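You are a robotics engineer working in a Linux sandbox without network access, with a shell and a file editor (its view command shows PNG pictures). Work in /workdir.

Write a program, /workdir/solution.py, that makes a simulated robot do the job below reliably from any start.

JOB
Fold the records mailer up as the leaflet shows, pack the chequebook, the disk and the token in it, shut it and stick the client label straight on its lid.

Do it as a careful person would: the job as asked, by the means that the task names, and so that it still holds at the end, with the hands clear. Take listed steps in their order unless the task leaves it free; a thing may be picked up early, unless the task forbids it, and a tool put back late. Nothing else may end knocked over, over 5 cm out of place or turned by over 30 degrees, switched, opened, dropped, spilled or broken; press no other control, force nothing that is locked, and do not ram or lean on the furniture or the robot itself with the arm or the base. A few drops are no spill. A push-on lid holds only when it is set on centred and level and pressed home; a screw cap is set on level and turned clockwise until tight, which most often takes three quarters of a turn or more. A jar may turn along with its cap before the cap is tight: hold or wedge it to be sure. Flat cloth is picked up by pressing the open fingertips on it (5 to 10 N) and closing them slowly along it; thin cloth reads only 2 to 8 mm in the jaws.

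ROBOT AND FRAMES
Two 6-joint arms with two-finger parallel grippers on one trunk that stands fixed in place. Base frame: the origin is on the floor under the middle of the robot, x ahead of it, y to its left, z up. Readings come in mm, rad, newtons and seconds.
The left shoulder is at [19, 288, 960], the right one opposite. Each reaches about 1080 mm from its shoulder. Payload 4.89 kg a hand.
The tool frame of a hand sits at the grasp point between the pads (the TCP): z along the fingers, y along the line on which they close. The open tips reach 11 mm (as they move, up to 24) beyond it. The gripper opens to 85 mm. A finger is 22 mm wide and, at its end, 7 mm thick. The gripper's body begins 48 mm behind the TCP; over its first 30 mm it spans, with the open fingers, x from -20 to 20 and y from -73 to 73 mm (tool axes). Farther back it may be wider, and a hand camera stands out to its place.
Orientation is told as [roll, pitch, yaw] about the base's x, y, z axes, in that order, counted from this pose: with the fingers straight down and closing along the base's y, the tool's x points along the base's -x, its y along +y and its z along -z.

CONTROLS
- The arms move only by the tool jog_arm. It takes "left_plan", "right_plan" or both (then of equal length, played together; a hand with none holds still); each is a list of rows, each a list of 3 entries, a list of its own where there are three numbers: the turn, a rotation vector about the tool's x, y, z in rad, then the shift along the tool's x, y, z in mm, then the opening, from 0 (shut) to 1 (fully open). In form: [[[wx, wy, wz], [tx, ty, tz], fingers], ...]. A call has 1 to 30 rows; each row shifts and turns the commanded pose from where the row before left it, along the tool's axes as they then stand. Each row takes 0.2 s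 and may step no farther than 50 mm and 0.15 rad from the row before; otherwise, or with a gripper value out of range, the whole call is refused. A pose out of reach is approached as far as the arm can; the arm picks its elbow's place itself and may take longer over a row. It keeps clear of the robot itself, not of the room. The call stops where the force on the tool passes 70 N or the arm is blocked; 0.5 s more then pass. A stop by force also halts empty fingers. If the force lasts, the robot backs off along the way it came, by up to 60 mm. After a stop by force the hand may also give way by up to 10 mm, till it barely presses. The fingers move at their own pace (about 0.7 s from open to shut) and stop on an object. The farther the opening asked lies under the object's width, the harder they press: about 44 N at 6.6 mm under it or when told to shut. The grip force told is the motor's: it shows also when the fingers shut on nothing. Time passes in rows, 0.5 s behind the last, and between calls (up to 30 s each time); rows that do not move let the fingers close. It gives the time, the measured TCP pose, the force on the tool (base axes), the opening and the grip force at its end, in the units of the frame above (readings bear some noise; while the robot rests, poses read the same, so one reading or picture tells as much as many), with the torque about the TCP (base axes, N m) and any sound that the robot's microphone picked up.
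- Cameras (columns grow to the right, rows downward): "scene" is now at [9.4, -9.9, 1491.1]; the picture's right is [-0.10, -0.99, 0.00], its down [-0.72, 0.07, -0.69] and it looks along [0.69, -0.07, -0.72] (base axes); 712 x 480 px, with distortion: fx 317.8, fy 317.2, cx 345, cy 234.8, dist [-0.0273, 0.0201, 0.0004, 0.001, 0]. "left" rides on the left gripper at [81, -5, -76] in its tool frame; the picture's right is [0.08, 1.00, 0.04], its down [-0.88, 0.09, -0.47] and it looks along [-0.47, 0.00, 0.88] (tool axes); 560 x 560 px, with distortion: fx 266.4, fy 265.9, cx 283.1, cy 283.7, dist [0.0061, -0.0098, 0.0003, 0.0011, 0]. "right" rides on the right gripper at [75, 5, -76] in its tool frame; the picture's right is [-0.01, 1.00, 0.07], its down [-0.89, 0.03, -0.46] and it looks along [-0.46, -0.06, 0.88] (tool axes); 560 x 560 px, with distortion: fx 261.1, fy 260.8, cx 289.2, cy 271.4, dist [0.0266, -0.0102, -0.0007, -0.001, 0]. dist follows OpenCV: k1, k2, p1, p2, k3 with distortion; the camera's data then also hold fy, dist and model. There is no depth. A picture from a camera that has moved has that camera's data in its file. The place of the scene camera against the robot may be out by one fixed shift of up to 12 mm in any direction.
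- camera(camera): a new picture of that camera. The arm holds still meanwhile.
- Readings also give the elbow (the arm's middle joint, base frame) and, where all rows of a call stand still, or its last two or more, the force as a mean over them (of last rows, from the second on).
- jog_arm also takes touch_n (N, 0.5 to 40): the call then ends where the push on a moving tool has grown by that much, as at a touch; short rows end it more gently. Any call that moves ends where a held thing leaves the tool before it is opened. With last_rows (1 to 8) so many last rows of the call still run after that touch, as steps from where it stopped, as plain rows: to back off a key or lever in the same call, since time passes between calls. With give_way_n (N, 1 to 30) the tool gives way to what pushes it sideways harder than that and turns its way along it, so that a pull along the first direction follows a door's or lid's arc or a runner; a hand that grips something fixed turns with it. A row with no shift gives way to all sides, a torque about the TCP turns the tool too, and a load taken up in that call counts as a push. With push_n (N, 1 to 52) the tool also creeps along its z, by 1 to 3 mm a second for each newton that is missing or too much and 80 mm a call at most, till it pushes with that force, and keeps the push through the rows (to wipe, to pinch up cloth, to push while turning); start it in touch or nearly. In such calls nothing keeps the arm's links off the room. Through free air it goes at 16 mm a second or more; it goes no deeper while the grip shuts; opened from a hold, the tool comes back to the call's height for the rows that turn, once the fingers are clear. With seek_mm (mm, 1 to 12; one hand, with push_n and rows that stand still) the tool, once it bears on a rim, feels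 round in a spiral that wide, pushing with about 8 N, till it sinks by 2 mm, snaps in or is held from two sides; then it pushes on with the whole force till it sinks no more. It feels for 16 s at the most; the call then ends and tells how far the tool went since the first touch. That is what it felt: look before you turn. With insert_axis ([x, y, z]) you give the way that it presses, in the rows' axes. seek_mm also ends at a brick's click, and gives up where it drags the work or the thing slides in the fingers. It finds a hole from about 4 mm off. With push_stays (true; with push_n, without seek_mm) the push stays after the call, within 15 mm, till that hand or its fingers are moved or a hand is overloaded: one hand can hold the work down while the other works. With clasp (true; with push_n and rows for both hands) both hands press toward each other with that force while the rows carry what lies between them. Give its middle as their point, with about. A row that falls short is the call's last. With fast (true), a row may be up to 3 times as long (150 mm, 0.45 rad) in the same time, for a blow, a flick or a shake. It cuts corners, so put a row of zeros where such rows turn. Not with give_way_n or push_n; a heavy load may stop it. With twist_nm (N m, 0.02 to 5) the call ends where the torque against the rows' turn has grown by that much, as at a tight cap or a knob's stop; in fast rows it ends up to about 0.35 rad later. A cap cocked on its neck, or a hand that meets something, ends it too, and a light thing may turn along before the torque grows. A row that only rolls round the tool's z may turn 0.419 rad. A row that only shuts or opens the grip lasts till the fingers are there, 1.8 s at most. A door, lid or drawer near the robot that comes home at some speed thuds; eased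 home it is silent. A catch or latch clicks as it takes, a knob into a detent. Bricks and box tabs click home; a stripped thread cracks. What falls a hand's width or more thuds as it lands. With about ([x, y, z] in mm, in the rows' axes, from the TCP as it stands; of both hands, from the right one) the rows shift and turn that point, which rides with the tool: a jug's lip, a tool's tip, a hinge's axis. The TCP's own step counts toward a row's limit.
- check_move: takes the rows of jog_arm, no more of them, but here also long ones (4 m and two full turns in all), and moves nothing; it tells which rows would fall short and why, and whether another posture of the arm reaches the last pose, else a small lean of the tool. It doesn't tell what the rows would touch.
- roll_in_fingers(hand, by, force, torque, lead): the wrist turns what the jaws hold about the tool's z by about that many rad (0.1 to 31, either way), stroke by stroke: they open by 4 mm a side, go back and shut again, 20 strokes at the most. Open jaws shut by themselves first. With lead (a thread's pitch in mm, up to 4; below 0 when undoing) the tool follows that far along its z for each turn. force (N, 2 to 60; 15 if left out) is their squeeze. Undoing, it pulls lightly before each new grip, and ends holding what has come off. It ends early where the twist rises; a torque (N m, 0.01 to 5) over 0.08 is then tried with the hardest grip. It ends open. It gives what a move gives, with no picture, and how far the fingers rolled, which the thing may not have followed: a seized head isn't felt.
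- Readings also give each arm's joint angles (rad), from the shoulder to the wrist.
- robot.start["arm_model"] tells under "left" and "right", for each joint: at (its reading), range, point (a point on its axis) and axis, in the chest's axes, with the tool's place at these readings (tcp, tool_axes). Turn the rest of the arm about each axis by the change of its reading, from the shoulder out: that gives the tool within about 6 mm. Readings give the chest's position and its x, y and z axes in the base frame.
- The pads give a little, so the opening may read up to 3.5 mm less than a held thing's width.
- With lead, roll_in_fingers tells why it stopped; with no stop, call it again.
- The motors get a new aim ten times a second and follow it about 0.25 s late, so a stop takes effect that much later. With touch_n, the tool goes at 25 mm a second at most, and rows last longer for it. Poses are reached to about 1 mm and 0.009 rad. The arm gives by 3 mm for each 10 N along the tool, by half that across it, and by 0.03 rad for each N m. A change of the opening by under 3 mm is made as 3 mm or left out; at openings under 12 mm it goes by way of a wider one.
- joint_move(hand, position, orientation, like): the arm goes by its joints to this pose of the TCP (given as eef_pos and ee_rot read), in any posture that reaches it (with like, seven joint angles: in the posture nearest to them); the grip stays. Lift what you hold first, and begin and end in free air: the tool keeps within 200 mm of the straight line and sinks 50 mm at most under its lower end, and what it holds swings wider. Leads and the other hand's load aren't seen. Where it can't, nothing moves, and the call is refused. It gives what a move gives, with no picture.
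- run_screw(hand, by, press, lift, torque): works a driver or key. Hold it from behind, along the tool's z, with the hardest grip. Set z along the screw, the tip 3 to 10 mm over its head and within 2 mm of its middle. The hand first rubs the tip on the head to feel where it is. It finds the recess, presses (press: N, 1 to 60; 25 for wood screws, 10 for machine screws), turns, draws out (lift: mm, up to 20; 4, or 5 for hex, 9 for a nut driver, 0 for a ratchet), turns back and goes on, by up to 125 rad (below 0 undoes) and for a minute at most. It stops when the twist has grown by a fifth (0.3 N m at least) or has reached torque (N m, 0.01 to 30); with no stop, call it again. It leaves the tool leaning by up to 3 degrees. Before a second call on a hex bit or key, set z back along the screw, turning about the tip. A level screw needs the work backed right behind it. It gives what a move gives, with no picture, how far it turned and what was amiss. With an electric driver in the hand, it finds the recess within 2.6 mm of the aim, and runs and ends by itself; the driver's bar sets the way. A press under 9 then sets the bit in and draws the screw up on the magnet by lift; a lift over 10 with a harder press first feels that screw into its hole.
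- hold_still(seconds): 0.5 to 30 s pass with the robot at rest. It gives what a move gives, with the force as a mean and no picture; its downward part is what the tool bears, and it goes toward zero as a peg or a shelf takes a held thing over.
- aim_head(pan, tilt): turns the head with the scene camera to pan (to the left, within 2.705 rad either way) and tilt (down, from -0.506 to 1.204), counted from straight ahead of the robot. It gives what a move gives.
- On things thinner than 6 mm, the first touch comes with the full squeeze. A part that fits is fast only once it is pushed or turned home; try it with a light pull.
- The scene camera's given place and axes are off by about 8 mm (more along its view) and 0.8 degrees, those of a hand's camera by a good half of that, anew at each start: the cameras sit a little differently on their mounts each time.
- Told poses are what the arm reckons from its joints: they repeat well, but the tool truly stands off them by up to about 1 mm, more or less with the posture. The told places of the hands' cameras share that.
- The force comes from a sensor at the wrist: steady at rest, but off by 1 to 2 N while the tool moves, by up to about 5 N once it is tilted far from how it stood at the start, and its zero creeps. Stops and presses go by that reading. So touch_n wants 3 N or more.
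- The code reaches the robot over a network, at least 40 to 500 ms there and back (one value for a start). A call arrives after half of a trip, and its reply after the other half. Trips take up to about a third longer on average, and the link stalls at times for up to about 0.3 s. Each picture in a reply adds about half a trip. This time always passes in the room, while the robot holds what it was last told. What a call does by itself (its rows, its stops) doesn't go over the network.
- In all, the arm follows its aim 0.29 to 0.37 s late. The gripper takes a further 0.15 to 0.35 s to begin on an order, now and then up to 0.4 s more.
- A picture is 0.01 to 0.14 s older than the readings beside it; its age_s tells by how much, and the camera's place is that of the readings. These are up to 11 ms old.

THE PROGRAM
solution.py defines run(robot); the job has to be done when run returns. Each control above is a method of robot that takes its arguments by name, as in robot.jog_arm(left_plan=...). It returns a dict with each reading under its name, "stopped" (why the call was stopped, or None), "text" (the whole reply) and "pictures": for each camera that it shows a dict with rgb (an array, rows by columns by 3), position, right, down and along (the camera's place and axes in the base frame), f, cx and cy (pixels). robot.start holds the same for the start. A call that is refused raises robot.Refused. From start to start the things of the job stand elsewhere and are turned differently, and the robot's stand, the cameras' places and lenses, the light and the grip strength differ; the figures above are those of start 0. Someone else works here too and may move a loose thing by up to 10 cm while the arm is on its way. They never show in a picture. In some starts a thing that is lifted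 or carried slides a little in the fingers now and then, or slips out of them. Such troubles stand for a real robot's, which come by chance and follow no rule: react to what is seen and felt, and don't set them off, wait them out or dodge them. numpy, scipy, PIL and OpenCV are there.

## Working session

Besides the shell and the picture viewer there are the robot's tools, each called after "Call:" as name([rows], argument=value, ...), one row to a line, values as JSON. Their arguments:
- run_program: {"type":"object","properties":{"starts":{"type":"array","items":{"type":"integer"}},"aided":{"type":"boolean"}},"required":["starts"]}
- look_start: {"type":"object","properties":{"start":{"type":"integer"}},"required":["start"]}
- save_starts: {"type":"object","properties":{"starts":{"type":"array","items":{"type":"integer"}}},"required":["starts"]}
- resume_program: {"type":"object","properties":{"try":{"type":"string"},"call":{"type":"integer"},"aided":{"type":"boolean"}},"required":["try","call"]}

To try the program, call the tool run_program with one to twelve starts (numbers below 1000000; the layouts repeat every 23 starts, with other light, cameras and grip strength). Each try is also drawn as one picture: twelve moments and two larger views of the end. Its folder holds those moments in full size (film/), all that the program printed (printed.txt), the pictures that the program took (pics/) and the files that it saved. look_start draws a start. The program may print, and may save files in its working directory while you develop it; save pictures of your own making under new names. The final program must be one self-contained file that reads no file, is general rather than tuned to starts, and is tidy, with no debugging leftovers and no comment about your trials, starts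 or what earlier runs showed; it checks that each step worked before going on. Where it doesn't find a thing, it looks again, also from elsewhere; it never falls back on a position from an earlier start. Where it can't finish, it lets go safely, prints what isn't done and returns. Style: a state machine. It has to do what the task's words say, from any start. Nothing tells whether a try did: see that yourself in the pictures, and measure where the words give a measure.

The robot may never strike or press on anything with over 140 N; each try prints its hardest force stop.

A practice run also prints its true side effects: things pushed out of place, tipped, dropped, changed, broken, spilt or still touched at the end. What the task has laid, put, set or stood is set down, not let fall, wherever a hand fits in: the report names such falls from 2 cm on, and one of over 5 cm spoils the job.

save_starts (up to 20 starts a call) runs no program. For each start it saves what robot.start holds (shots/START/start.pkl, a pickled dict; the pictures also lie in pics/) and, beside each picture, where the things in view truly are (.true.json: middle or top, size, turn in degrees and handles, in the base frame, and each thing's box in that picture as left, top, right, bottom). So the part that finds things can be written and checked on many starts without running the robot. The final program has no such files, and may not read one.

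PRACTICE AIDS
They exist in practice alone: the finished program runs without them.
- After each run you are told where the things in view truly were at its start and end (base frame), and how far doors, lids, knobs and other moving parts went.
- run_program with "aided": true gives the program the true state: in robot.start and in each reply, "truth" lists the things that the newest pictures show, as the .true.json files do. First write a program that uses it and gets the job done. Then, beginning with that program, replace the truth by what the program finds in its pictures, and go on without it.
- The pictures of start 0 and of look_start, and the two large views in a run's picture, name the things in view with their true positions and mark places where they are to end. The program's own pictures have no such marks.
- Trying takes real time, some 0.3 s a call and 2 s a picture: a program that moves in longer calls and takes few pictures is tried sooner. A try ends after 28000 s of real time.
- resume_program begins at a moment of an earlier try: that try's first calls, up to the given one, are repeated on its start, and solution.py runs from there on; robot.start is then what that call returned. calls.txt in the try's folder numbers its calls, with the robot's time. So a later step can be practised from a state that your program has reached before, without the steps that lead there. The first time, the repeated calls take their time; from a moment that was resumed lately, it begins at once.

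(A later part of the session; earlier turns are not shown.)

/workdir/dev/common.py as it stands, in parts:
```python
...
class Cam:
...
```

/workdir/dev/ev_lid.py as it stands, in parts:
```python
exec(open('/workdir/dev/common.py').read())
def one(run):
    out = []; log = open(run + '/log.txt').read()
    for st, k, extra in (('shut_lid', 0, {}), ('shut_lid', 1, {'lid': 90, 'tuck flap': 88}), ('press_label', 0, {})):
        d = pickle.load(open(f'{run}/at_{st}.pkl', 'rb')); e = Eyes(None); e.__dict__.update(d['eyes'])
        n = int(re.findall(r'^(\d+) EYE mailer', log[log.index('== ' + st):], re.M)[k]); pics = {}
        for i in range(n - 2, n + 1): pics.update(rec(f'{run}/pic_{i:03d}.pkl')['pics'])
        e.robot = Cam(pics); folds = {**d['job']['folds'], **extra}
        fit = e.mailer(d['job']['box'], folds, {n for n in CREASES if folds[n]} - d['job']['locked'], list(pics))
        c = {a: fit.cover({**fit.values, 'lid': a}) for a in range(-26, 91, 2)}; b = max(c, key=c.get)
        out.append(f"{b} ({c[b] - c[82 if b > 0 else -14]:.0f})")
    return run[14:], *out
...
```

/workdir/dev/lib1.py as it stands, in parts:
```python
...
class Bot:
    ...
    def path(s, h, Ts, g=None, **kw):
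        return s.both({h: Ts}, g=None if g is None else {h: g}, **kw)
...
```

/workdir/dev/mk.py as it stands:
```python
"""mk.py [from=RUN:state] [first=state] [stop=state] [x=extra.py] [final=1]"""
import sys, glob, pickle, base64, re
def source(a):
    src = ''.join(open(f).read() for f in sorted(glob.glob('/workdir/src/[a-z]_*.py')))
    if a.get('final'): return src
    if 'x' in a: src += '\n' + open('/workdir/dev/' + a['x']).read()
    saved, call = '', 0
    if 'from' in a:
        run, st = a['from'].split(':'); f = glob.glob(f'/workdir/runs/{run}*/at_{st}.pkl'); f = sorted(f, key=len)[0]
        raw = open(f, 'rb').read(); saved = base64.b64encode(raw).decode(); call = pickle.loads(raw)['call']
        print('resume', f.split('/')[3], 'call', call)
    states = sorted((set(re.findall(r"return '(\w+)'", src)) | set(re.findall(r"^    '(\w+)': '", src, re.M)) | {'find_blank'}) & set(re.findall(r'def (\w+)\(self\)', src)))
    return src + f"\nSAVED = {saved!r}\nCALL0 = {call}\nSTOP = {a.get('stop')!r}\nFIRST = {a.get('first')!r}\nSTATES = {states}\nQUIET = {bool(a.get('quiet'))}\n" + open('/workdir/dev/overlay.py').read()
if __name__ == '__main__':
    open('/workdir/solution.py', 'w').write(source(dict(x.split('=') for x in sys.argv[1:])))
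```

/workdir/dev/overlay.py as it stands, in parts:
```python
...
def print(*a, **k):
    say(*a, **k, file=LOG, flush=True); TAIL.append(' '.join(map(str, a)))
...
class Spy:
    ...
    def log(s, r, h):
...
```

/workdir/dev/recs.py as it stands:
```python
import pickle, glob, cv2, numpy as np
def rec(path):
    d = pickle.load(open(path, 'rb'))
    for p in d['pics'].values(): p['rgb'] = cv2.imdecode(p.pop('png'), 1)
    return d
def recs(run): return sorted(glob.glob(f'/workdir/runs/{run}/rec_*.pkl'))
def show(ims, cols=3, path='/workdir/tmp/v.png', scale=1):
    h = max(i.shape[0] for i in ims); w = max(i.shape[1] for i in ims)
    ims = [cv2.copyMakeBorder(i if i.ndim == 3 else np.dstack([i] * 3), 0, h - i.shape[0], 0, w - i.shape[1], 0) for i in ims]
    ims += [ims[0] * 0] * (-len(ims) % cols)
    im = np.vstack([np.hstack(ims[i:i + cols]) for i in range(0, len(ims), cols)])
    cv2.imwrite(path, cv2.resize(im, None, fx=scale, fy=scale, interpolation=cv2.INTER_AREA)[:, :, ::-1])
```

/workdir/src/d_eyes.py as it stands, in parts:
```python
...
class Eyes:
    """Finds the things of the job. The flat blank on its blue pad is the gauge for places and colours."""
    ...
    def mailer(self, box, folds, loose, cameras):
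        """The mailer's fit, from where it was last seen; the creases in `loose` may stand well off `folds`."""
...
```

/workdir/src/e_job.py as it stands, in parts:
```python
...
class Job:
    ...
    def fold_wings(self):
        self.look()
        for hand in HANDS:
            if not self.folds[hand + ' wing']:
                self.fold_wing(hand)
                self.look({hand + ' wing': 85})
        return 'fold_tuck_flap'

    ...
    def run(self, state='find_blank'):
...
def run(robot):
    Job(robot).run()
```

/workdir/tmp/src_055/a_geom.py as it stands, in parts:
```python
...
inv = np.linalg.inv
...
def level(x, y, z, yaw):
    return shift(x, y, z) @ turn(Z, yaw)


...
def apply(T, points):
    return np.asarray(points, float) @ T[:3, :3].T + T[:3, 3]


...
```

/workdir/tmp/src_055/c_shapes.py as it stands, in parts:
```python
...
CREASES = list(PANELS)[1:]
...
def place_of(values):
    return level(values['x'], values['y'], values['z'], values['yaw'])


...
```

Call:
run_program(starts=[7,9,10,11,13,14], aided=true)

```text
start 7: the program ran to its end; ended at 930 s after 405 calls; force stops 0; side effects: none; picture: runs/056_start7/film.png
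truly, at the start (base frame, mm): records mailer middle [803.0, -289.0, 750.0], turned -2.0 degrees; chequebook middle [459.0, -281.0, 756.0], turned -11.0 degrees; records mailer inside top [804.0, -285.0, 751.0], turned -2.0 degrees; disk middle [591.0, -112.0, 756.0], turned -25.0 degrees; token middle [528.0, -28.0, 756.0], turned 14.0 degrees; client label middle [1062.0, -185.0, 819.0], turned -8.0 degrees; mailer leaflet middle [852.0, 175.0, 877.0], turned -7.0 degrees; records mailer left front ear middle [686.0, -376.0, 750.0], turned to -0.0 degrees (shut 90.0, open 0.0); records mailer left inner wall middle [603.0, -280.0, 750.0], turned to -0.0 degrees (shut 90.0, open 0.0); records mailer left lid wing middle [706.0, -99.0, 750.0], turned to 0.0 degrees (shut 90.0, open 0.0); records mailer left wall top middle [640.0, -282.0, 750.0], turned to -0.0 degrees (shut 90.0, open 0.0); records mailer tuck flap middle [815.0, -15.0, 750.0], turned to -0.0 degrees (shut 90.0, open 0.0); records mailer left outer wall middle [678.0, -283.0, 750.0], turned to 0.0 degrees (shut 90.0, open 0.0); records mailer lid middle [811.0, -103.0, 750.0], turned to -0.0 degrees (shut 90.0, open 0.0); records mailer left back ear middle [694.0, -192.0, 750.0], turned to 0.0 degrees (shut 90.0, open 0.0); records mailer front wall middle [799.0, -382.0, 750.0], turned to 0.0 degrees (shut 90.0, open 0.0)
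truly, at the end (base frame, mm): client label middle [580.0, -211.0, 818.0], turned -65.0 degrees; records mailer right wall top middle [606.0, -276.0, 819.0], turned to 89.9 degrees (shut 90.0, open 0.0); records mailer left wall top middle [532.0, -117.0, 819.0], turned to 94.0 degrees (shut 90.0, open 0.0); records mailer right lid wing middle [604.0, -269.0, 791.0], turned to 89.2 degrees (shut 90.0, open 0.0); records mailer left lid wing middle [536.0, -124.0, 791.0], turned to 88.7 degrees (shut 90.0, open 0.0); records mailer right outer wall middle [607.0, -279.0, 785.0], turned to 89.6 degrees (shut 90.0, open 0.0); records mailer left outer wall middle [530.0, -114.0, 785.0], turned to 89.6 degrees (shut 90.0, open 0.0); records mailer right inner wall middle [604.0, -273.0, 785.0], turned to 89.5 degrees (shut 90.0, open 0.0); records mailer left inner wall middle [533.0, -121.0, 784.0], turned to 85.8 degrees (shut 90.0, open 0.0); records mailer lid middle [569.0, -197.0, 817.0], turned to 91.5 degrees (shut 90.0, open 0.0); records mailer front wall middle [515.0, -222.0, 784.0], turned to 89.4 degrees (shut 90.0, open 0.0); records mailer tuck flap middle [518.0, -221.0, 783.0], turned to 88.1 degrees (shut 90.0, open 0.0); records mailer back wall middle [622.0, -172.0, 785.0], turned to 90.8 degrees (shut 90.0, open 0.0); blue desk pad middle [814.0, -196.0, 746.0], turned -8.0 degrees
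truly, parts that move: records mailer left front ear turns from 90 (shut) to 0 (open) degrees: -0 at the start, -74.2 to 171.6 on the way, 89.5 at the end; records mailer left inner wall turns from 90 (shut) to 0 (open) degrees: -0 at the start, -0 to 107.9 on the way, 85.8 at the end; records mailer left lid wing turns from 90 (shut) to 0 (open) degrees: 0 at the start, 0 to 161.1 on the way, 88.7 at the end; records mailer left wall top turns from 90 (shut) to 0 (open) degrees: -0 at the start, -0 to 99.4 on the way, 94 at the end; records mailer tuck flap turns from 90 (shut) to 0 (open) degrees: -0 at the start, -0.9 to 128.9 on the way, 88.1 at the end; records mailer left outer wall turns from 90 (shut) to 0 (open) degrees: 0 at the start, 0 to 90.4 on the way, 89.6 at the end; records mailer lid turns from 90 (shut) to 0 (open) degrees: -0 at the start, -50.1 to 91.5 on the way, 91.5 at the end; records mailer left back ear turns from 90 (shut) to 0 (open) degrees: 0 at the start, -62.5 to 165.5 on the way, 89.5 at the end
== press_label call 381 t=891
lock_left_wall: injected

start 9: the program ran to its end; ended at 1034 s after 432 calls; force stops 0; side effects: none; picture: runs/056_start9/film.png
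truly, at the start (base frame, mm): records mailer middle [794.0, -229.0, 746.0], turned -36.0 degrees; chequebook middle [701.0, 14.0, 752.0], turned 147.0 degrees; records mailer inside top [796.0, -225.0, 748.0], turned -36.0 degrees; disk middle [567.0, 52.0, 753.0], turned 80.0 degrees; token middle [635.0, 130.0, 753.0], turned -137.0 degrees; client label middle [1068.0, -272.0, 816.0], turned -38.0 degrees; records mailer front wall middle [738.0, -304.0, 746.0], turned to 0.0 degrees (shut 90.0, open 0.0); records mailer left front ear middle [647.0, -235.0, 746.0], turned to -0.0 degrees (shut 90.0, open 0.0); records mailer left outer wall middle [693.0, -154.0, 746.0], turned to 0.0 degrees (shut 90.0, open 0.0); records mailer right front ear middle [830.0, -370.0, 746.0], turned to -0.0 degrees (shut 90.0, open 0.0); records mailer left wall top middle [662.0, -132.0, 746.0], turned to -0.0 degrees (shut 90.0, open 0.0); records mailer left inner wall middle [632.0, -109.0, 746.0], turned to -0.0 degrees (shut 90.0, open 0.0); records mailer right outer wall middle [894.0, -303.0, 746.0], turned to 0.0 degrees (shut 90.0, open 0.0); records mailer left back ear middle [757.0, -87.0, 746.0], turned to 0.0 degrees (shut 90.0, open 0.0); records mailer back wall middle [849.0, -153.0, 746.0], turned to -0.0 degrees (shut 90.0, open 0.0); blue desk pad middle [848.0, -156.0, 743.0], turned -38.0 degrees
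truly, at the end (base frame, mm): client label middle [645.0, -30.0, 815.0], turned -79.0 degrees; records mailer left wall top middle [619.0, 73.0, 816.0], turned to 89.8 degrees (shut 90.0, open 0.0); records mailer right wall top middle [656.0, -98.0, 816.0], turned to 90.0 degrees (shut 90.0, open 0.0); records mailer left lid wing middle [623.0, 66.0, 787.0], turned to 89.2 degrees (shut 90.0, open 0.0); records mailer left outer wall middle [619.0, 77.0, 781.0], turned to 89.6 degrees (shut 90.0, open 0.0); records mailer left inner wall middle [620.0, 70.0, 782.0], turned to 89.6 degrees (shut 90.0, open 0.0); records mailer lid middle [638.0, -12.0, 813.0], turned to 91.5 degrees (shut 90.0, open 0.0); records mailer right lid wing middle [656.0, -90.0, 787.0], turned to 89.2 degrees (shut 90.0, open 0.0); records mailer right outer wall middle [657.0, -101.0, 781.0], turned to 89.6 degrees (shut 90.0, open 0.0); records mailer right inner wall middle [656.0, -94.0, 782.0], turned to 89.4 degrees (shut 90.0, open 0.0); records mailer front wall middle [580.0, -25.0, 781.0], turned to 89.4 degrees (shut 90.0, open 0.0); records mailer tuck flap middle [583.0, -24.0, 780.0], turned to 88.1 degrees (shut 90.0, open 0.0); records mailer back wall middle [695.0, 0.0, 781.0], turned to 90.8 degrees (shut 90.0, open 0.0); blue desk pad middle [848.0, -156.0, 743.0], turned -38.0 degrees
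truly, parts that move: records mailer front wall turns from 90 (shut) to 0 (open) degrees: 0 at the start, 0 to 161.6 on the way, 89.4 at the end; records mailer left front ear turns from 90 (shut) to 0 (open) degrees: -0 at the start, -78.6 to 172 on the way, 90 at the end; records mailer left outer wall turns from 90 (shut) to 0 (open) degrees: 0 at the start, 0 to 90.4 on the way, 89.6 at the end; records mailer right front ear turns from 90 (shut) to 0 (open) degrees: -0 at the start, -78.6 to 170.6 on the way, 89.5 at the end; records mailer left wall top turns from 90 (shut) to 0 (open) degrees: -0 at the start, -0 to 90 on the way, 89.8 at the end; records mailer left inner wall turns from 90 (shut) to 0 (open) degrees: -0 at the start, -0 to 100.1 on the way, 89.6 at the end; records mailer right outer wall turns from 90 (shut) to 0 (open) degrees: 0 at the start, 0 to 90.4 on the way, 89.6 at the end; records mailer left back ear turns from 90 (shut) to 0 (open) degrees: 0 at the start, -76.3 to 171.2 on the way, 89.5 at the end
== press_label call 408 t=990
roll_right_wall: injected
shut_lid: injected

start 10: the program ran to its end; ended at 397 s after 197 calls; force stops 4, the hardest at 127 N; side effects: none; picture: runs/056_start10/film.png
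truly, at the start (base frame, mm): records mailer middle [807.0, -385.0, 736.0], turned -31.0 degrees; chequebook middle [756.0, -114.0, 742.0], turned -125.0 degrees; records mailer inside top [809.0, -381.0, 737.0], turned -31.0 degrees; disk middle [540.0, -222.0, 742.0], turned -28.0 degrees; token middle [696.0, -9.0, 742.0], turned -120.0 degrees; client label middle [1083.0, -437.0, 805.0], turned -41.0 degrees; records mailer left lid wing middle [813.0, -172.0, 736.0], turned to 0.0 degrees (shut 90.0, open 0.0); records mailer left front ear middle [662.0, -405.0, 736.0], turned to -0.0 degrees (shut 90.0, open 0.0); records mailer front wall middle [758.0, -464.0, 736.0], turned to 0.0 degrees (shut 90.0, open 0.0); records mailer left back ear middle [757.0, -247.0, 736.0], turned to 0.0 degrees (shut 90.0, open 0.0); records mailer left inner wall middle [635.0, -281.0, 736.0], turned to -0.0 degrees (shut 90.0, open 0.0)
truly, at the end (base frame, mm): records mailer middle [536.0, -256.0, 795.0], turned -49.0 degrees; chequebook middle [344.0, -134.0, 738.0], turned -140.0 degrees; records mailer inside top [537.0, -255.0, 791.0], turned -49.0 degrees; disk middle [424.0, -41.0, 738.0], turned 45.0 degrees; token middle [485.0, 23.0, 738.0], turned -131.0 degrees; client label middle [1083.0, -437.0, 805.0], turned -41.0 degrees; records mailer right front ear middle [619.0, -300.0, 829.0], turned to 88.4 degrees (shut 90.0, open 0.0); records mailer front wall middle [561.0, -234.0, 855.0], turned to 88.4 degrees (shut 90.0, open 0.0); records mailer right outer wall middle [630.0, -329.0, 795.0], turned to 41.8 degrees (shut 90.0, open 0.0); records mailer right wall top middle [666.0, -330.0, 795.0], turned to 54.6 degrees (shut 90.0, open 0.0);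 records mailer right inner wall middle [661.0, -295.0, 795.0], turned to 55.7 degrees (shut 90.0, open 0.0); records mailer left front ear middle [503.0, -168.0, 829.0], turned to 89.1 degrees (shut 90.0, open 0.0); records mailer right back ear middle [619.0, -300.0, 763.0], turned to 88.7 degrees (shut 90.0, open 0.0); records mailer left lid wing middle [562.0, -93.0, 737.0], turned to 1.2 degrees (shut 90.0, open 0.0); records mailer left wall top middle [427.0, -134.0, 795.0], turned to 1.0 degrees (shut 90.0, open 0.0); records mailer left inner wall middle [403.0, -105.0, 795.0], turned to 1.0 degrees (shut 90.0, open 0.0)
truly, parts that move: records mailer left lid wing turns from 90 (shut) to 0 (open) degrees: 0 at the start, 0 to 1.2 on the way, 1.2 at the end; records mailer left front ear turns from 90 (shut) to 0 (open) degrees: -0 at the start, -38.7 to 172 on the way, 89.1 at the end; records mailer front wall turns from 90 (shut) to 0 (open) degrees: 0 at the start, 0 to 161.4 on the way, 88.4 at the end; records mailer left back ear turns from 90 (shut) to 0 (open) degrees: 0 at the start, -76.4 to 164.4 on the way, 79.6 at the end; records mailer left inner wall turns from 90 (shut) to 0 (open) degrees: -0 at the start, -0 to 1.1 on the way, 1 at the end; records mailer left outer wall turns from 90 (shut) to 0 (open) degrees: 0 at the start, 0 to 8.1 on the way, -0 at the end; records mailer left wall top turns from 90 (shut) to 0 (open) degrees: -0 at the start, -0 to 1.5 on the way, 1 at the end; records mailer back wall turns from 90 (shut) to 0 (open) degrees: -0 at the start, -0.6 to 160.9 on the way, 90.2 at the end
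== fold_left_ears call 192 t=387
roll_right_wall: injected
fold_left_ears: stopped in row 9 (right hand): the force on the tool passed its limit at 84 N (the readings are from after the stop); the commanded po
fold_left_ears: stopped in row 9 (right hand): the force on the tool passed its limit at 96 N (the readings are from after the stop); the commanded po
fold_left_ears: stopped in row 9 (right hand): the force on the tool passed its limit at 127 N (the readings are from after the stop); the commanded p
fold_left_ears: stopped in row 9 (right hand): the force on the tool passed its limit at 126 N (the readings are from after the stop); the commanded p
Not done: fold the mailer, pack the chequebook, pack the disk, pack the token, shut the mailer, stick the label on

start 11: the program ran to its end; ended at 777 s after 406 calls; force stops 0; side effects: none; picture: runs/056_start11/film.png
truly, at the start (base frame, mm): records mailer middle [749.0, -433.0, 740.0], turned -39.0 degrees; chequebook middle [752.0, -132.0, 747.0], turned -172.0 degrees; records mailer inside top [752.0, -430.0, 742.0], turned -39.0 degrees; disk middle [517.0, -175.0, 747.0], turned -158.0 degrees; token middle [712.0, -31.0, 747.0], turned -52.0 degrees; client label middle [1011.0, -531.0, 809.0], turned -49.0 degrees; records mailer left front ear middle [603.0, -432.0, 740.0], turned to -0.0 degrees (shut 90.0, open 0.0); records mailer front wall middle [690.0, -505.0, 740.0], turned to 0.0 degrees (shut 90.0, open 0.0); records mailer left outer wall middle [652.0, -354.0, 740.0], turned to 0.0 degrees (shut 90.0, open 0.0); records mailer left wall top middle [623.0, -330.0, 740.0], turned to -0.0 degrees (shut 90.0, open 0.0); records mailer right front ear middle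 [779.0, -576.0, 740.0], turned to -0.0 degrees (shut 90.0, open 0.0); records mailer left inner wall middle [594.0, -306.0, 740.0], turned to -0.0 degrees (shut 90.0, open 0.0); records mailer left lid wing middle [785.0, -223.0, 740.0], turned to 0.0 degrees (shut 90.0, open 0.0); records mailer left back ear middle [719.0, -290.0, 740.0], turned to 0.0 degrees (shut 90.0, open 0.0)
truly, at the end (base frame, mm): client label middle [649.0, -222.0, 809.0], turned -86.0 degrees; records mailer left wall top middle [636.0, -115.0, 809.0], turned to 93.8 degrees (shut 90.0, open 0.0); records mailer right wall top middle [651.0, -289.0, 809.0], turned to 90.0 degrees (shut 90.0, open 0.0); records mailer left lid wing middle [638.0, -122.0, 781.0], turned to 88.9 degrees (shut 90.0, open 0.0); records mailer left outer wall middle [636.0, -111.0, 775.0], turned to 89.6 degrees (shut 90.0, open 0.0); records mailer left inner wall middle [636.0, -118.0, 775.0], turned to 85.8 degrees (shut 90.0, open 0.0); records mailer right lid wing middle [651.0, -281.0, 781.0], turned to 89.2 degrees (shut 90.0, open 0.0); records mailer right outer wall middle [651.0, -293.0, 775.0], turned to 89.6 degrees (shut 90.0, open 0.0); records mailer right inner wall middle [650.0, -285.0, 775.0], turned to 89.4 degrees (shut 90.0, open 0.0); records mailer lid middle [644.0, -202.0, 807.0], turned to 91.5 degrees (shut 90.0, open 0.0); records mailer front wall middle [584.0, -207.0, 775.0], turned to 89.5 degrees (shut 90.0, open 0.0); records mailer tuck flap middle [587.0, -207.0, 774.0], turned to 88.1 degrees (shut 90.0, open 0.0); records mailer back wall middle [702.0, -197.0, 775.0], turned to 90.8 degrees (shut 90.0, open 0.0); blue desk pad middle [817.0, -375.0, 737.0], turned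 -49.0 degrees
truly, parts that move: records mailer left front ear turns from 90 (shut) to 0 (open) degrees: -0 at the start, -75.3 to 169.5 on the way, 89.5 at the end; records mailer front wall turns from 90 (shut) to 0 (open) degrees: 0 at the start, 0 to 161.1 on the way, 89.5 at the end; records mailer left outer wall turns from 90 (shut) to 0 (open) degrees: 0 at the start, 0 to 90.4 on the way, 89.6 at the end; records mailer left wall top turns from 90 (shut) to 0 (open) degrees: -0 at the start, -0 to 99.4 on the way, 93.8 at the end; records mailer right front ear turns from 90 (shut) to 0 (open) degrees: -0 at the start, -75.3 to 172 on the way, 89.5 at the end; records mailer left inner wall turns from 90 (shut) to 0 (open) degrees: -0 at the start, -0 to 113.7 on the way, 85.8 at the end; records mailer left lid wing turns from 90 (shut) to 0 (open) degrees: 0 at the start, 0 to 161.1 on the way, 88.9 at the end; records mailer left back ear turns from 90 (shut) to 0 (open) degrees: 0 at the start, -60.1 to 167.1 on the way, 89.5 at the end
== press_label call 382 t=744
roll_left_wall: injected
shut_lid: injected

start 13: the program ran to its end; ended at 940 s after 446 calls; force stops 0; side effects: none; picture: runs/056_start13/film.png
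truly, at the start (base frame, mm): records mailer middle [769.0, -393.0, 732.0], turned -56.0 degrees; chequebook middle [525.0, -185.0, 739.0], turned -161.0 degrees; records mailer inside top [773.0, -391.0, 734.0], turned -56.0 degrees; disk middle [726.0, -43.0, 739.0], turned -82.0 degrees; token middle [620.0, -79.0, 739.0], turned 173.0 degrees; client label middle [1048.0, -453.0, 802.0], turned -42.0 degrees; records mailer front wall middle [692.0, -446.0, 732.0], turned to 0.0 degrees (shut 90.0, open 0.0); records mailer right front ear middle [757.0, -539.0, 732.0], turned to -0.0 degrees (shut 90.0, open 0.0); records mailer left front ear middle [629.0, -351.0, 732.0], turned to -0.0 degrees (shut 90.0, open 0.0); records mailer right outer wall middle [840.0, -497.0, 732.0], turned to 0.0 degrees (shut 90.0, open 0.0); records mailer left outer wall middle [699.0, -289.0, 732.0], turned to 0.0 degrees (shut 90.0, open 0.0); records mailer right wall top middle [861.0, -529.0, 732.0], turned to -0.0 degrees (shut 90.0, open 0.0); records mailer left wall top middle [678.0, -258.0, 732.0], turned to -0.0 degrees (shut 90.0, open 0.0); records mailer left inner wall middle [657.0, -227.0, 732.0], turned to -0.0 degrees (shut 90.0, open 0.0); records mailer right inner wall middle [882.0, -560.0, 732.0], turned to -0.0 degrees (shut 90.0, open 0.0); records mailer back wall middle [847.0, -341.0, 732.0], turned to -0.0 degrees (shut 90.0, open 0.0)
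truly, at the end (base frame, mm): client label middle [637.0, -209.0, 801.0], turned -82.0 degrees; records mailer right wall top middle [642.0, -277.0, 802.0], turned to 90.2 degrees (shut 90.0, open 0.0); records mailer left wall top middle [619.0, -104.0, 801.0], turned to 93.2 degrees (shut 90.0, open 0.0); records mailer right lid wing middle [643.0, -270.0, 774.0], turned to 89.2 degrees (shut 90.0, open 0.0); records mailer left lid wing middle [622.0, -111.0, 774.0], turned to 89.1 degrees (shut 90.0, open 0.0); records mailer right outer wall middle [643.0, -281.0, 767.0], turned to 89.6 degrees (shut 90.0, open 0.0); records mailer left outer wall middle [619.0, -100.0, 767.0], turned to 89.6 degrees (shut 90.0, open 0.0); records mailer right inner wall middle [642.0, -274.0, 768.0], turned to 89.2 degrees (shut 90.0, open 0.0); records mailer left inner wall middle [620.0, -107.0, 767.0], turned to 86.2 degrees (shut 90.0, open 0.0); records mailer lid middle [631.0, -190.0, 799.0], turned to 91.3 degrees (shut 90.0, open 0.0); records mailer front wall middle [572.0, -198.0, 767.0], turned to 89.4 degrees (shut 90.0, open 0.0); records mailer tuck flap middle [575.0, -198.0, 766.0], turned to 88.3 degrees (shut 90.0, open 0.0); records mailer back wall middle [689.0, -183.0, 767.0], turned to 90.8 degrees (shut 90.0, open 0.0); blue desk pad middle [836.0, -324.0, 729.0], turned -42.0 degrees
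truly, parts that move: records mailer front wall turns from 90 (shut) to 0 (open) degrees: 0 at the start, 0 to 161.9 on the way, 89.4 at the end; records mailer right front ear turns from 90 (shut) to 0 (open) degrees: -0 at the start, -78.9 to 172 on the way, 89.5 at the end; records mailer left front ear turns from 90 (shut) to 0 (open) degrees: -0 at the start, -78.9 to 171.3 on the way, 89.5 at the end; records mailer right outer wall turns from 90 (shut) to 0 (open) degrees: 0 at the start, 0 to 90.4 on the way, 89.6 at the end; records mailer left outer wall turns from 90 (shut) to 0 (open) degrees: 0 at the start, 0 to 90.4 on the way, 89.6 at the end; records mailer right wall top turns from 90 (shut) to 0 (open) degrees: -0 at the start, -0.1 to 91.2 on the way, 90.2 at the end; records mailer left wall top turns from 90 (shut) to 0 (open) degrees: -0 at the start, -0 to 94.2 on the way, 93.2 at the end; records mailer left inner wall turns from 90 (shut) to 0 (open) degrees: -0 at the start, -0 to 110.7 on the way, 86.2 at the end
== press_label call 422 t=905
break_creases: injected
raise_back_wall: injected
raise_front_wall: injected
fold_right_ears: injected

start 14: the program ran to its end; ended at 617 s after 334 calls; force stops 0; side effects: none; picture: runs/056_start14/film.png
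truly, at the start (base frame, mm): records mailer middle [802.0, -279.0, 743.0], turned -46.0 degrees; chequebook middle [595.0, -4.0, 749.0], turned 6.0 degrees; records mailer inside top [805.0, -276.0, 744.0], turned -46.0 degrees; disk middle [813.0, 84.0, 749.0], turned -26.0 degrees; token middle [735.0, -13.0, 749.0], turned 158.0 degrees; client label middle [1075.0, -343.0, 812.0], turned -43.0 degrees; records mailer left front ear middle [657.0, -262.0, 743.0], turned to 0.1 degrees (shut 90.0, open 0.0); records mailer front wall middle [736.0, -344.0, 743.0], turned to 0.0 degrees (shut 90.0, open 0.0); records mailer left outer wall middle [715.0, -189.0, 743.0], turned to -0.0 degrees (shut 90.0, open 0.0); records mailer right front ear middle [816.0, -425.0, 743.0], turned to -0.0 degrees (shut 90.0, open 0.0); records mailer left wall top middle [688.0, -162.0, 743.0], turned to 0.0 degrees (shut 90.0, open 0.0); records mailer left inner wall middle [662.0, -135.0, 743.0], turned to 0.0 degrees (shut 90.0, open 0.0); records mailer right outer wall middle [890.0, -369.0, 743.0], turned to 0.0 degrees (shut 90.0, open 0.0); records mailer left back ear middle [789.0, -133.0, 743.0], turned to 0.0 degrees (shut 90.0, open 0.0); records mailer back wall middle [869.0, -213.0, 743.0], turned to 0.0 degrees (shut 90.0, open 0.0); blue desk pad middle [865.0, -209.0, 739.0], turned -43.0 degrees
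truly, at the end (base frame, mm): records mailer middle [661.0, -105.0, 743.0], turned -119.0 degrees; chequebook middle [366.0, -2.0, 745.0], turned 47.0 degrees; records mailer inside top [665.0, -107.0, 744.0], turned -119.0 degrees; disk middle [434.0, 71.0, 745.0], turned 47.0 degrees; token middle [492.0, 136.0, 745.0], turned -133.0 degrees; client label middle [1075.0, -343.0, 812.0], turned -43.0 degrees; records mailer right lid wing middle [676.0, -234.0, 867.0], turned to -1.3 degrees (shut 90.0, open 0.0); records mailer tuck flap middle [747.0, -153.0, 952.0], turned to 0.0 degrees (shut 90.0, open 0.0); records mailer lid middle [726.0, -141.0, 867.0], turned to -15.9 degrees (shut 90.0, open 0.0); records mailer right wall top middle [619.0, -182.0, 812.0], turned to 90.8 degrees (shut 90.0, open 0.0); records mailer right outer wall middle [617.0, -185.0, 777.0], turned to 89.6 degrees (shut 90.0, open 0.0); records mailer right inner wall middle [620.0, -178.0, 778.0], turned to 88.6 degrees (shut 90.0, open 0.0); records mailer left lid wing middle [745.0, -58.0, 874.0], turned to 84.3 degrees (shut 90.0, open 0.0); records mailer left wall top middle [704.0, -28.0, 812.0], turned to 91.2 degrees (shut 90.0, open 0.0); records mailer left front ear middle [675.0, -13.0, 776.0], turned to 89.5 degrees (shut 90.0, open 0.0); records mailer back wall middle [713.0, -134.0, 777.0], turned to 90.1 degrees (shut 90.0, open 0.0)
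truly, parts that move: records mailer left front ear turns from 90 (shut) to 0 (open) degrees: 0.1 at the start, -78.3 to 172 on the way, 89.5 at the end; records mailer front wall turns from 90 (shut) to 0 (open) degrees: 0 at the start, 0 to 161.5 on the way, 89.5 at the end; records mailer left outer wall turns from 90 (shut) to 0 (open) degrees: -0 at the start, -0 to 90.4 on the way, 89.6 at the end; records mailer right front ear turns from 90 (shut) to 0 (open) degrees: -0 at the start, -78.3 to 171.5 on the way, 89.5 at the end; records mailer left wall top turns from 90 (shut) to 0 (open) degrees: 0 at the start, 0 to 92.2 on the way, 91.2 at the end; records mailer left inner wall turns from 90 (shut) to 0 (open) degrees: 0 at the start, 0 to 109.6 on the way, 88.2 at the end; records mailer right outer wall turns from 90 (shut) to 0 (open) degrees: 0 at the start, 0 to 90.4 on the way, 89.6 at the end; records mailer left back ear turns from 90 (shut) to 0 (open) degrees: 0 at the start, -75.7 to 165.8 on the way, 89.5 at the end
== fold_wings call 320 t=596
break_creases: injected
square_walls: injected
fold_wings: injected
fold_wings: the left hand fell short of its place
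fold_wings: the left hand fell short of its place
fold_wings: the left hand fell short of its place
Not done: fold the mailer, pack the chequebook, pack the disk, pack the token, shut the mailer, stick the label on
```

```bash
cd /workdir && grep -B4 -A24 -E "^roll_right_wall: " runs/056_start10/log.txt | cut -c1-170; echo; grep -B4 -A26 -E "^fold_wings: inj" runs/056_start14/log.txt | cut -c1-150; grep "EYE mailer" runs/056_start14/log.txt | cut -c1-70
```

```text
168 roll_over:14 R 112,1,104 F1,1,-1 g80.8 M(1,0,1 y0 t1) RO=90 RT=8.0 RI=6.9 
169 roll_over:15 R 64,1,50 F-1,1,1 g80.8 M(0,0,0 y-1 t0) RT=76.0 RI=12.6 
170 roll_over:22 R 84,2,28 F-5,1,9 g16.0 M(0,0,0 y0 t0) RI=95.5 
171 roll_over:22 R 84,2,28 F-4,1,9 g16.0 RT=75.6 RI=95.9 
roll_right_wall: injected
172 free_hand:6 L -93,33,28 F-2,0,-1 g20.8 RT=75.0 RI=96.7 
173 free_hand:8 L -98,12,82 F-2,1,-1 g20.8 RT=74.6 RI=97.4 
174 free_hand:6 R 84,1,30 F-1,0,1 g33.6 M(4,0,0 y0 t0) RO=88 RT=75.1 RI=80.1 
175 free_hand:8 R 86,1,85 F-1,0,-1 g33.6 M(14,-16,41 y0 t25) LO=2 LT=0.5 RT=71.6 RI=74.4 
176 stand_by:2 L -179,-66,293 F-2,1,-2 g84.8 M(13,-18,42 y0 t28) B=86 
177 stand_by:2 R 159,-86,293 F-2,2,-1 g85.2 M(76,-100,54 y40 t68) F=82 RFe=88 RBe=86 LI=0.6 RO=51 RT=53.6 RI=56.0 
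== fold_left_ears call 177 t=355
178 fold_ears:3 R 35,-53,117 F1,1,5 g31.6 M(73,-111,60 y38 t93) F=92 B=92 Lid=1 RBe=89 right hand): the force on the tool passed  stops so far: 1, the hardest at 84 N
fold_left_ears: stopped in row 9 (right hand): the force on the tool passed its limit at 84 N (the readings are from after the stop); the commanded pose is now the measur
179 free_hand:6 R 35,-52,119 F0,1,2 g50.4 M(70,-121,59 y37 t91) Lid=-3 RO=50  stops so far: 1, the hardest at 84 N
180 free_hand:8 R 56,-59,173 F-1,1,-1 g49.2 M(72,-123,59 y37 t88) F=88 B=91 Lid=-4  stops so far: 1, the hardest at 84 N
181 stand_by:2 L -180,-65,293 F-2,1,-2 g84.8  stops so far: 1, the hardest at 84 N
182 stand_by:2 R 160,-85,294 F-1,2,-2 g85.2 LT=1.1  stops so far: 1, the hardest at 84 N
== fold_left_ears call 182 t=365
183 fold_ears:3 R 35,-51,115 F0,1,5 g36.8 M(67,-121,62 y37 t94) F=92 B=92 Lid=2 right hand): the force on the tool passed  stops so far: 2, the hardest at 96 N
fold_left_ears: stopped in row 9 (right hand): the force on the tool passed its limit at 96 N (the readings are from after the stop); the commanded pose is now the measur
184 free_hand:6 R 36,-51,119 F0,2,3 g56.0 M(67,-133,59 y37 t91) Lid=-2 RO=47  stops so far: 2, the hardest at 96 N
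185 free_hand:8 R 56,-59,174 F-1,1,-1 g54.8 M(68,-134,59 y37 t90) F=88 B=91  stops so far: 2, the hardest at 96 N
186 stand_by:2 L -180,-66,292 F-2,0,-2 g84.8  stops so far: 2, the hardest at 96 N
187 stand_by:2 R 160,-86,292 F-2,1,-1 g85.2 LI=1.1  stops so far: 2, the hardest at 96 N
== fold_left_ears call 187 t=376
188 fold_ears:3 R 38,-50,113 F1,1,4 g36.0 M(66,-132,65 y37 t97) F=92 Lid=5 RO=49 RI=55.5 right hand): the force on the tool passed  stops so far: 3, the hardest at 127 N
fold_left_ears: stopped in row 9 (right hand): the force on the tool passed its limit at 127 N (the readings are from after the stop); the commanded pose is now the measu
189 free_hand:6 R 37,-50,117 F0,1,2 g55.2 M(65,-140,60 y38 t92) B=92 Lid=-0 RO=45  stops so far: 3, the hardest at 127 N

284 fold_wing:11 R 60,88,172 F0,-1,0 g60.1 
285 pinch:1 R 56,87,168 F0,-1,1 g2.7 Lid=-16 
286 fold_wing:13 L -170,97,128 F-1,0,1 g0.0 
287 fold_wing:14 L -40,58,140 F-3,-2,1 g0.0 M(1,0,0 y0 t0) LW=162 
fold_wings: injected
288 free_hand:6 R 57,87,168 F0,0,1 g20.8 M(2,15,0 y-10 t0) LW=134 
289 free_hand:8 R 93,100,212 F-1,-1,0 g20.8 M(27,19,0 y-17 t0) LW=102 
290 free_hand:8 L -81,49,181 F-1,-1,1 g0.0 M(29,18,0 y-17 t0) LW=84 
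291 stand_by:2 R 165,-77,293 F0,-1,0 g84.8 M(38,-10,0 y-32 t0) Lid=-14 
292 stand_by:2 L -175,-70,293 F-1,-1,1 g84.8 
== fold_wings call 292 t=554
295 EYE mailer match 0.75 moved 38.1 -10.0 y-32.6 err -0.1 -0.1 -0.2 y0.2 Lid=-15
296 fold_wing:10 R 100,102,221 F0,-2,0 g60.1 M(0,0,0 y0 t0) 
297 fold_wing:11 R 59,88,172 F0,-1,0 g60.1 
298 pinch:1 R 56,87,168 F1,-1,0 g2.7 Lid=-16 
299 fold_wing:13 L -166,82,135 F-2,0,0 g0.0  left hand out of reach, approached as far as the arm can: row 9 (row 9: joint 3 at its end
300 fold_wing:13 L -166,82,136 F-2,0,1 g0.0  left hand out of reach, approached as far as the arm can: row 1 (row 1: joint 3 at its end
fold_wings: the left hand fell short of its place
301 free_hand:6 R 56,87,168 F0,-1,0 g20.8 
302 free_hand:8 R 94,100,214 F0,-1,0 g20.8 
303 free_hand:8 L -172,81,142 F-1,0,0 g0.0  left hand out of reach, approached as far as the arm can: row 2 (row 2: joint 3 at its end
304 stand_by:2 R 144,13,292 F0,-1,0 g85.3 
305 stand_by:2 L -172,79,162 F-2,0,0 g0.0  left hand out of reach, approached as far as the arm can: row 1 (row 1: joint 3 at its end
306 stand_by:2 L -148,-166,292 F0,-2,1 g85.3 
== fold_wings call 306 t=574
309 EYE mailer match 0.77 moved 0.5 -0.1 y-0.0 err -0.6 -0.0 -0.2 y0.2 Lid=-17
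310 fold_wing:10 R 100,102,221 F1,-1,0 g60.5 M(-1,0,0 y0 t0) 
311 fold_wing:11 R 59,88,172 F1,-1,0 g60.5 
312 pinch:1 R 55,87,168 F0,-1,1 g2.7 
313 fold_wing:13 L -167,83,136 F-2,0,0 g0.0 M(0,0,0 y0 t0)  left hand out of reach, approached as far as the arm can: row 9 (row 9: joint 3 at its end
314 fold_wing:13 L -167,82,136 F-1,0,1 g0.0 M(-1,0,0 y0 t0)  left hand out of reach, approached as far as the arm can: row 1 (row 1: joint 3 at its en
51 EYE mailer match 0.89 moved -0.3 -0.3 y0.1 err 0.4 -0.8 -0.2 y-0.4
87 EYE mailer match 0.69 moved 2.6 -1.3 y-0.2 err 1.1 1.4 11.8 y-0.5 F
114 EYE mailer match 0.85 moved 0.5 -0.9 y-0.3 err 0.0 -0.7 -0.2 y-0.1
127 EYE mailer match 0.66 moved 0.4 -0.2 y0.2 err 0.7 -0.5 -0.2 y-0.3 
141 EYE mailer match 0.94 moved 0.5 -2.3 y-0.2 err 0.0 -1.1 -0.2 y-0.1
158 EYE mailer match 0.94 moved -0.2 1.7 y0.1 err 0.3 -0.9 -0.2 y-0.3 
171 EYE mailer match 0.71 moved -0.6 0.8 y-0.0 err 1.0 -0.6 -0.2 y-0.2
196 EYE mailer match 0.70 moved 0.4 0.7 y0.1 err -0.4 -1.3 -0.2 y-0.3 
215 EYE mailer match 0.47 moved 1.2 -0.1 y0.7 err -0.5 0.8 -0.2 y0.1 F
223 EYE mailer match 0.70 moved 0.6 1.4 y0.3 err -1.0 0.3 -0.2 y-0.2 F
282 EYE mailer match 0.90 moved 0.6 3.0 y0.2 err 0.5 -0.8 -0.2 y-0.4 L
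295 EYE mailer match 0.75 moved 38.1 -10.0 y-32.6 err -0.1 -0.1 -0.2 y
309 EYE mailer match 0.77 moved 0.5 -0.1 y-0.0 err -0.6 -0.0 -0.2 y0.2
323 EYE mailer match 0.76 moved 0.5 -0.3 y0.3 err -1.1 0.3 -0.2 y-0.1 
```

```bash
cd /workdir && for s in 9 11; do grep -A3 -E "^shut_lid: inj" runs/056_start$s/log.txt | cut -c1-150;  grep "EYE mailer" runs/056_start$s/log.txt | tail -3 | head -1; done; cat > dev/ev_prev.py <<'EOF'
exec(open('/workdir/dev/common.py').read())
def one(run):
    out = []; log = open(run + '/log.txt').read()
    for st in ('raise_back_wall', 'raise_front_wall', 'fold_right_ears', 'fold_tuck_flap', 'shut_lid'):
        d = pickle.load(open(f'{run}/at_{st}.pkl', 'rb')); e = Eyes(None); e.__dict__.update(d['eyes'])
        n = int(re.findall(r'^(\d+) EYE mailer', log[log.index('== ' + st):], re.M)[st == 'shut_lid']); pics = {}; T = {}
        for i in range(n - 2, n + 1): r = rec(f'{run}/pic_{i:03d}.pkl'); pics.update(r['pics']); T.update(r['truth'])
        e.robot = Cam(pics); folds = d['job']['folds']
        try:
            fit = e.mailer(d['job']['box'] @ level(12, -10, 0, 6), folds, {n for n in CREASES if folds[n]} - d['job']['locked'], list(pics))
            ref = T['records mailer']['centre'] if 'records mailer' in T else d['job']['box'][:3, 3]
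            out.append('%.2f %4.1f |' % (fit.match, np.linalg.norm(apply(inv(place_of(fit.values)), ref)[:2])))
        except Trouble: out.append('   fail   |')
    return run[14:].ljust(12), *out
for r in Pool(2).map(one, [os.path.dirname(f) for f in sorted(glob.glob('/workdir/runs/055*/at_press_label.pkl'))]): print(*r)
EOF
cd dev; time python3 ev_prev.py
```

```text
shut_lid: injected
365 free_hand:8 R 0,-18,158 F0,0,1 g58.8 Lid=33 Tk=69 
366 free_hand:8 L -116,-65,103 F-1,1,-3 g0.0 M(-7,-1,-1 y4 t0) Tk=72 
367 stand_by:2 R 176,-76,293 F-1,1,0 g85.3 Lid=32 Tk=68 LW=87 
371 EYE mailer match 0.53 moved -7.1 -1.9 y4.1 err 0.6 0.5 -0.9 y-0.0 Lid=-28 Tk=64 LW=85 RW=81
shut_lid: injected
340 free_hand:8 R -0,-35,139 F-1,0,0 g62.6 Tk=105 
341 free_hand:8 L -115,-66,102 F1,-2,0 g0.0 M(-7,8,-1 y8 t0) 
342 stand_by:2 R 168,-72,293 F-2,0,0 g85.0 
346 EYE mailer match 0.54 moved -7.6 8.9 y7.2 err 0.3 -1.0 -1.3 y0.4 Lid=-28 Tk=66 LW=85 RW=85
055_start12  0.36  1.4 | 0.83  1.3 | 0.88  1.4 | 0.76  1.0 | 0.59  0.7 |
055_start16     fail   | 0.79  0.6 | 0.87  0.4 | 0.77  1.0 | 0.59  1.0 |
055_start27     fail   | 0.76  1.6 | 0.80  1.3 | 0.76  2.3 | 0.61  1.9 |
055_start39  0.35  0.6 | 0.81  0.7 | 0.89  0.8 | 0.80  1.0 | 0.62  1.0 |
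055_start44     fail   | 0.76  1.6 | 0.79  1.4 | 0.76  0.3 | 0.57  1.1 |
055_start55     fail   | 0.71  1.4 | 0.78  1.1 | 0.77  0.8 | 0.57  0.9 |
055_start7      fail   | 0.73  0.8 | 0.81  0.9 | 0.75  0.2 | 0.56  1.1 |
055_start8      fail   | 0.80  0.5 | 0.87  0.7 | 0.77  1.1 | 0.61  1.3 |
real	0m16.086s
user	0m25.109s
sys	0m0.710s
```

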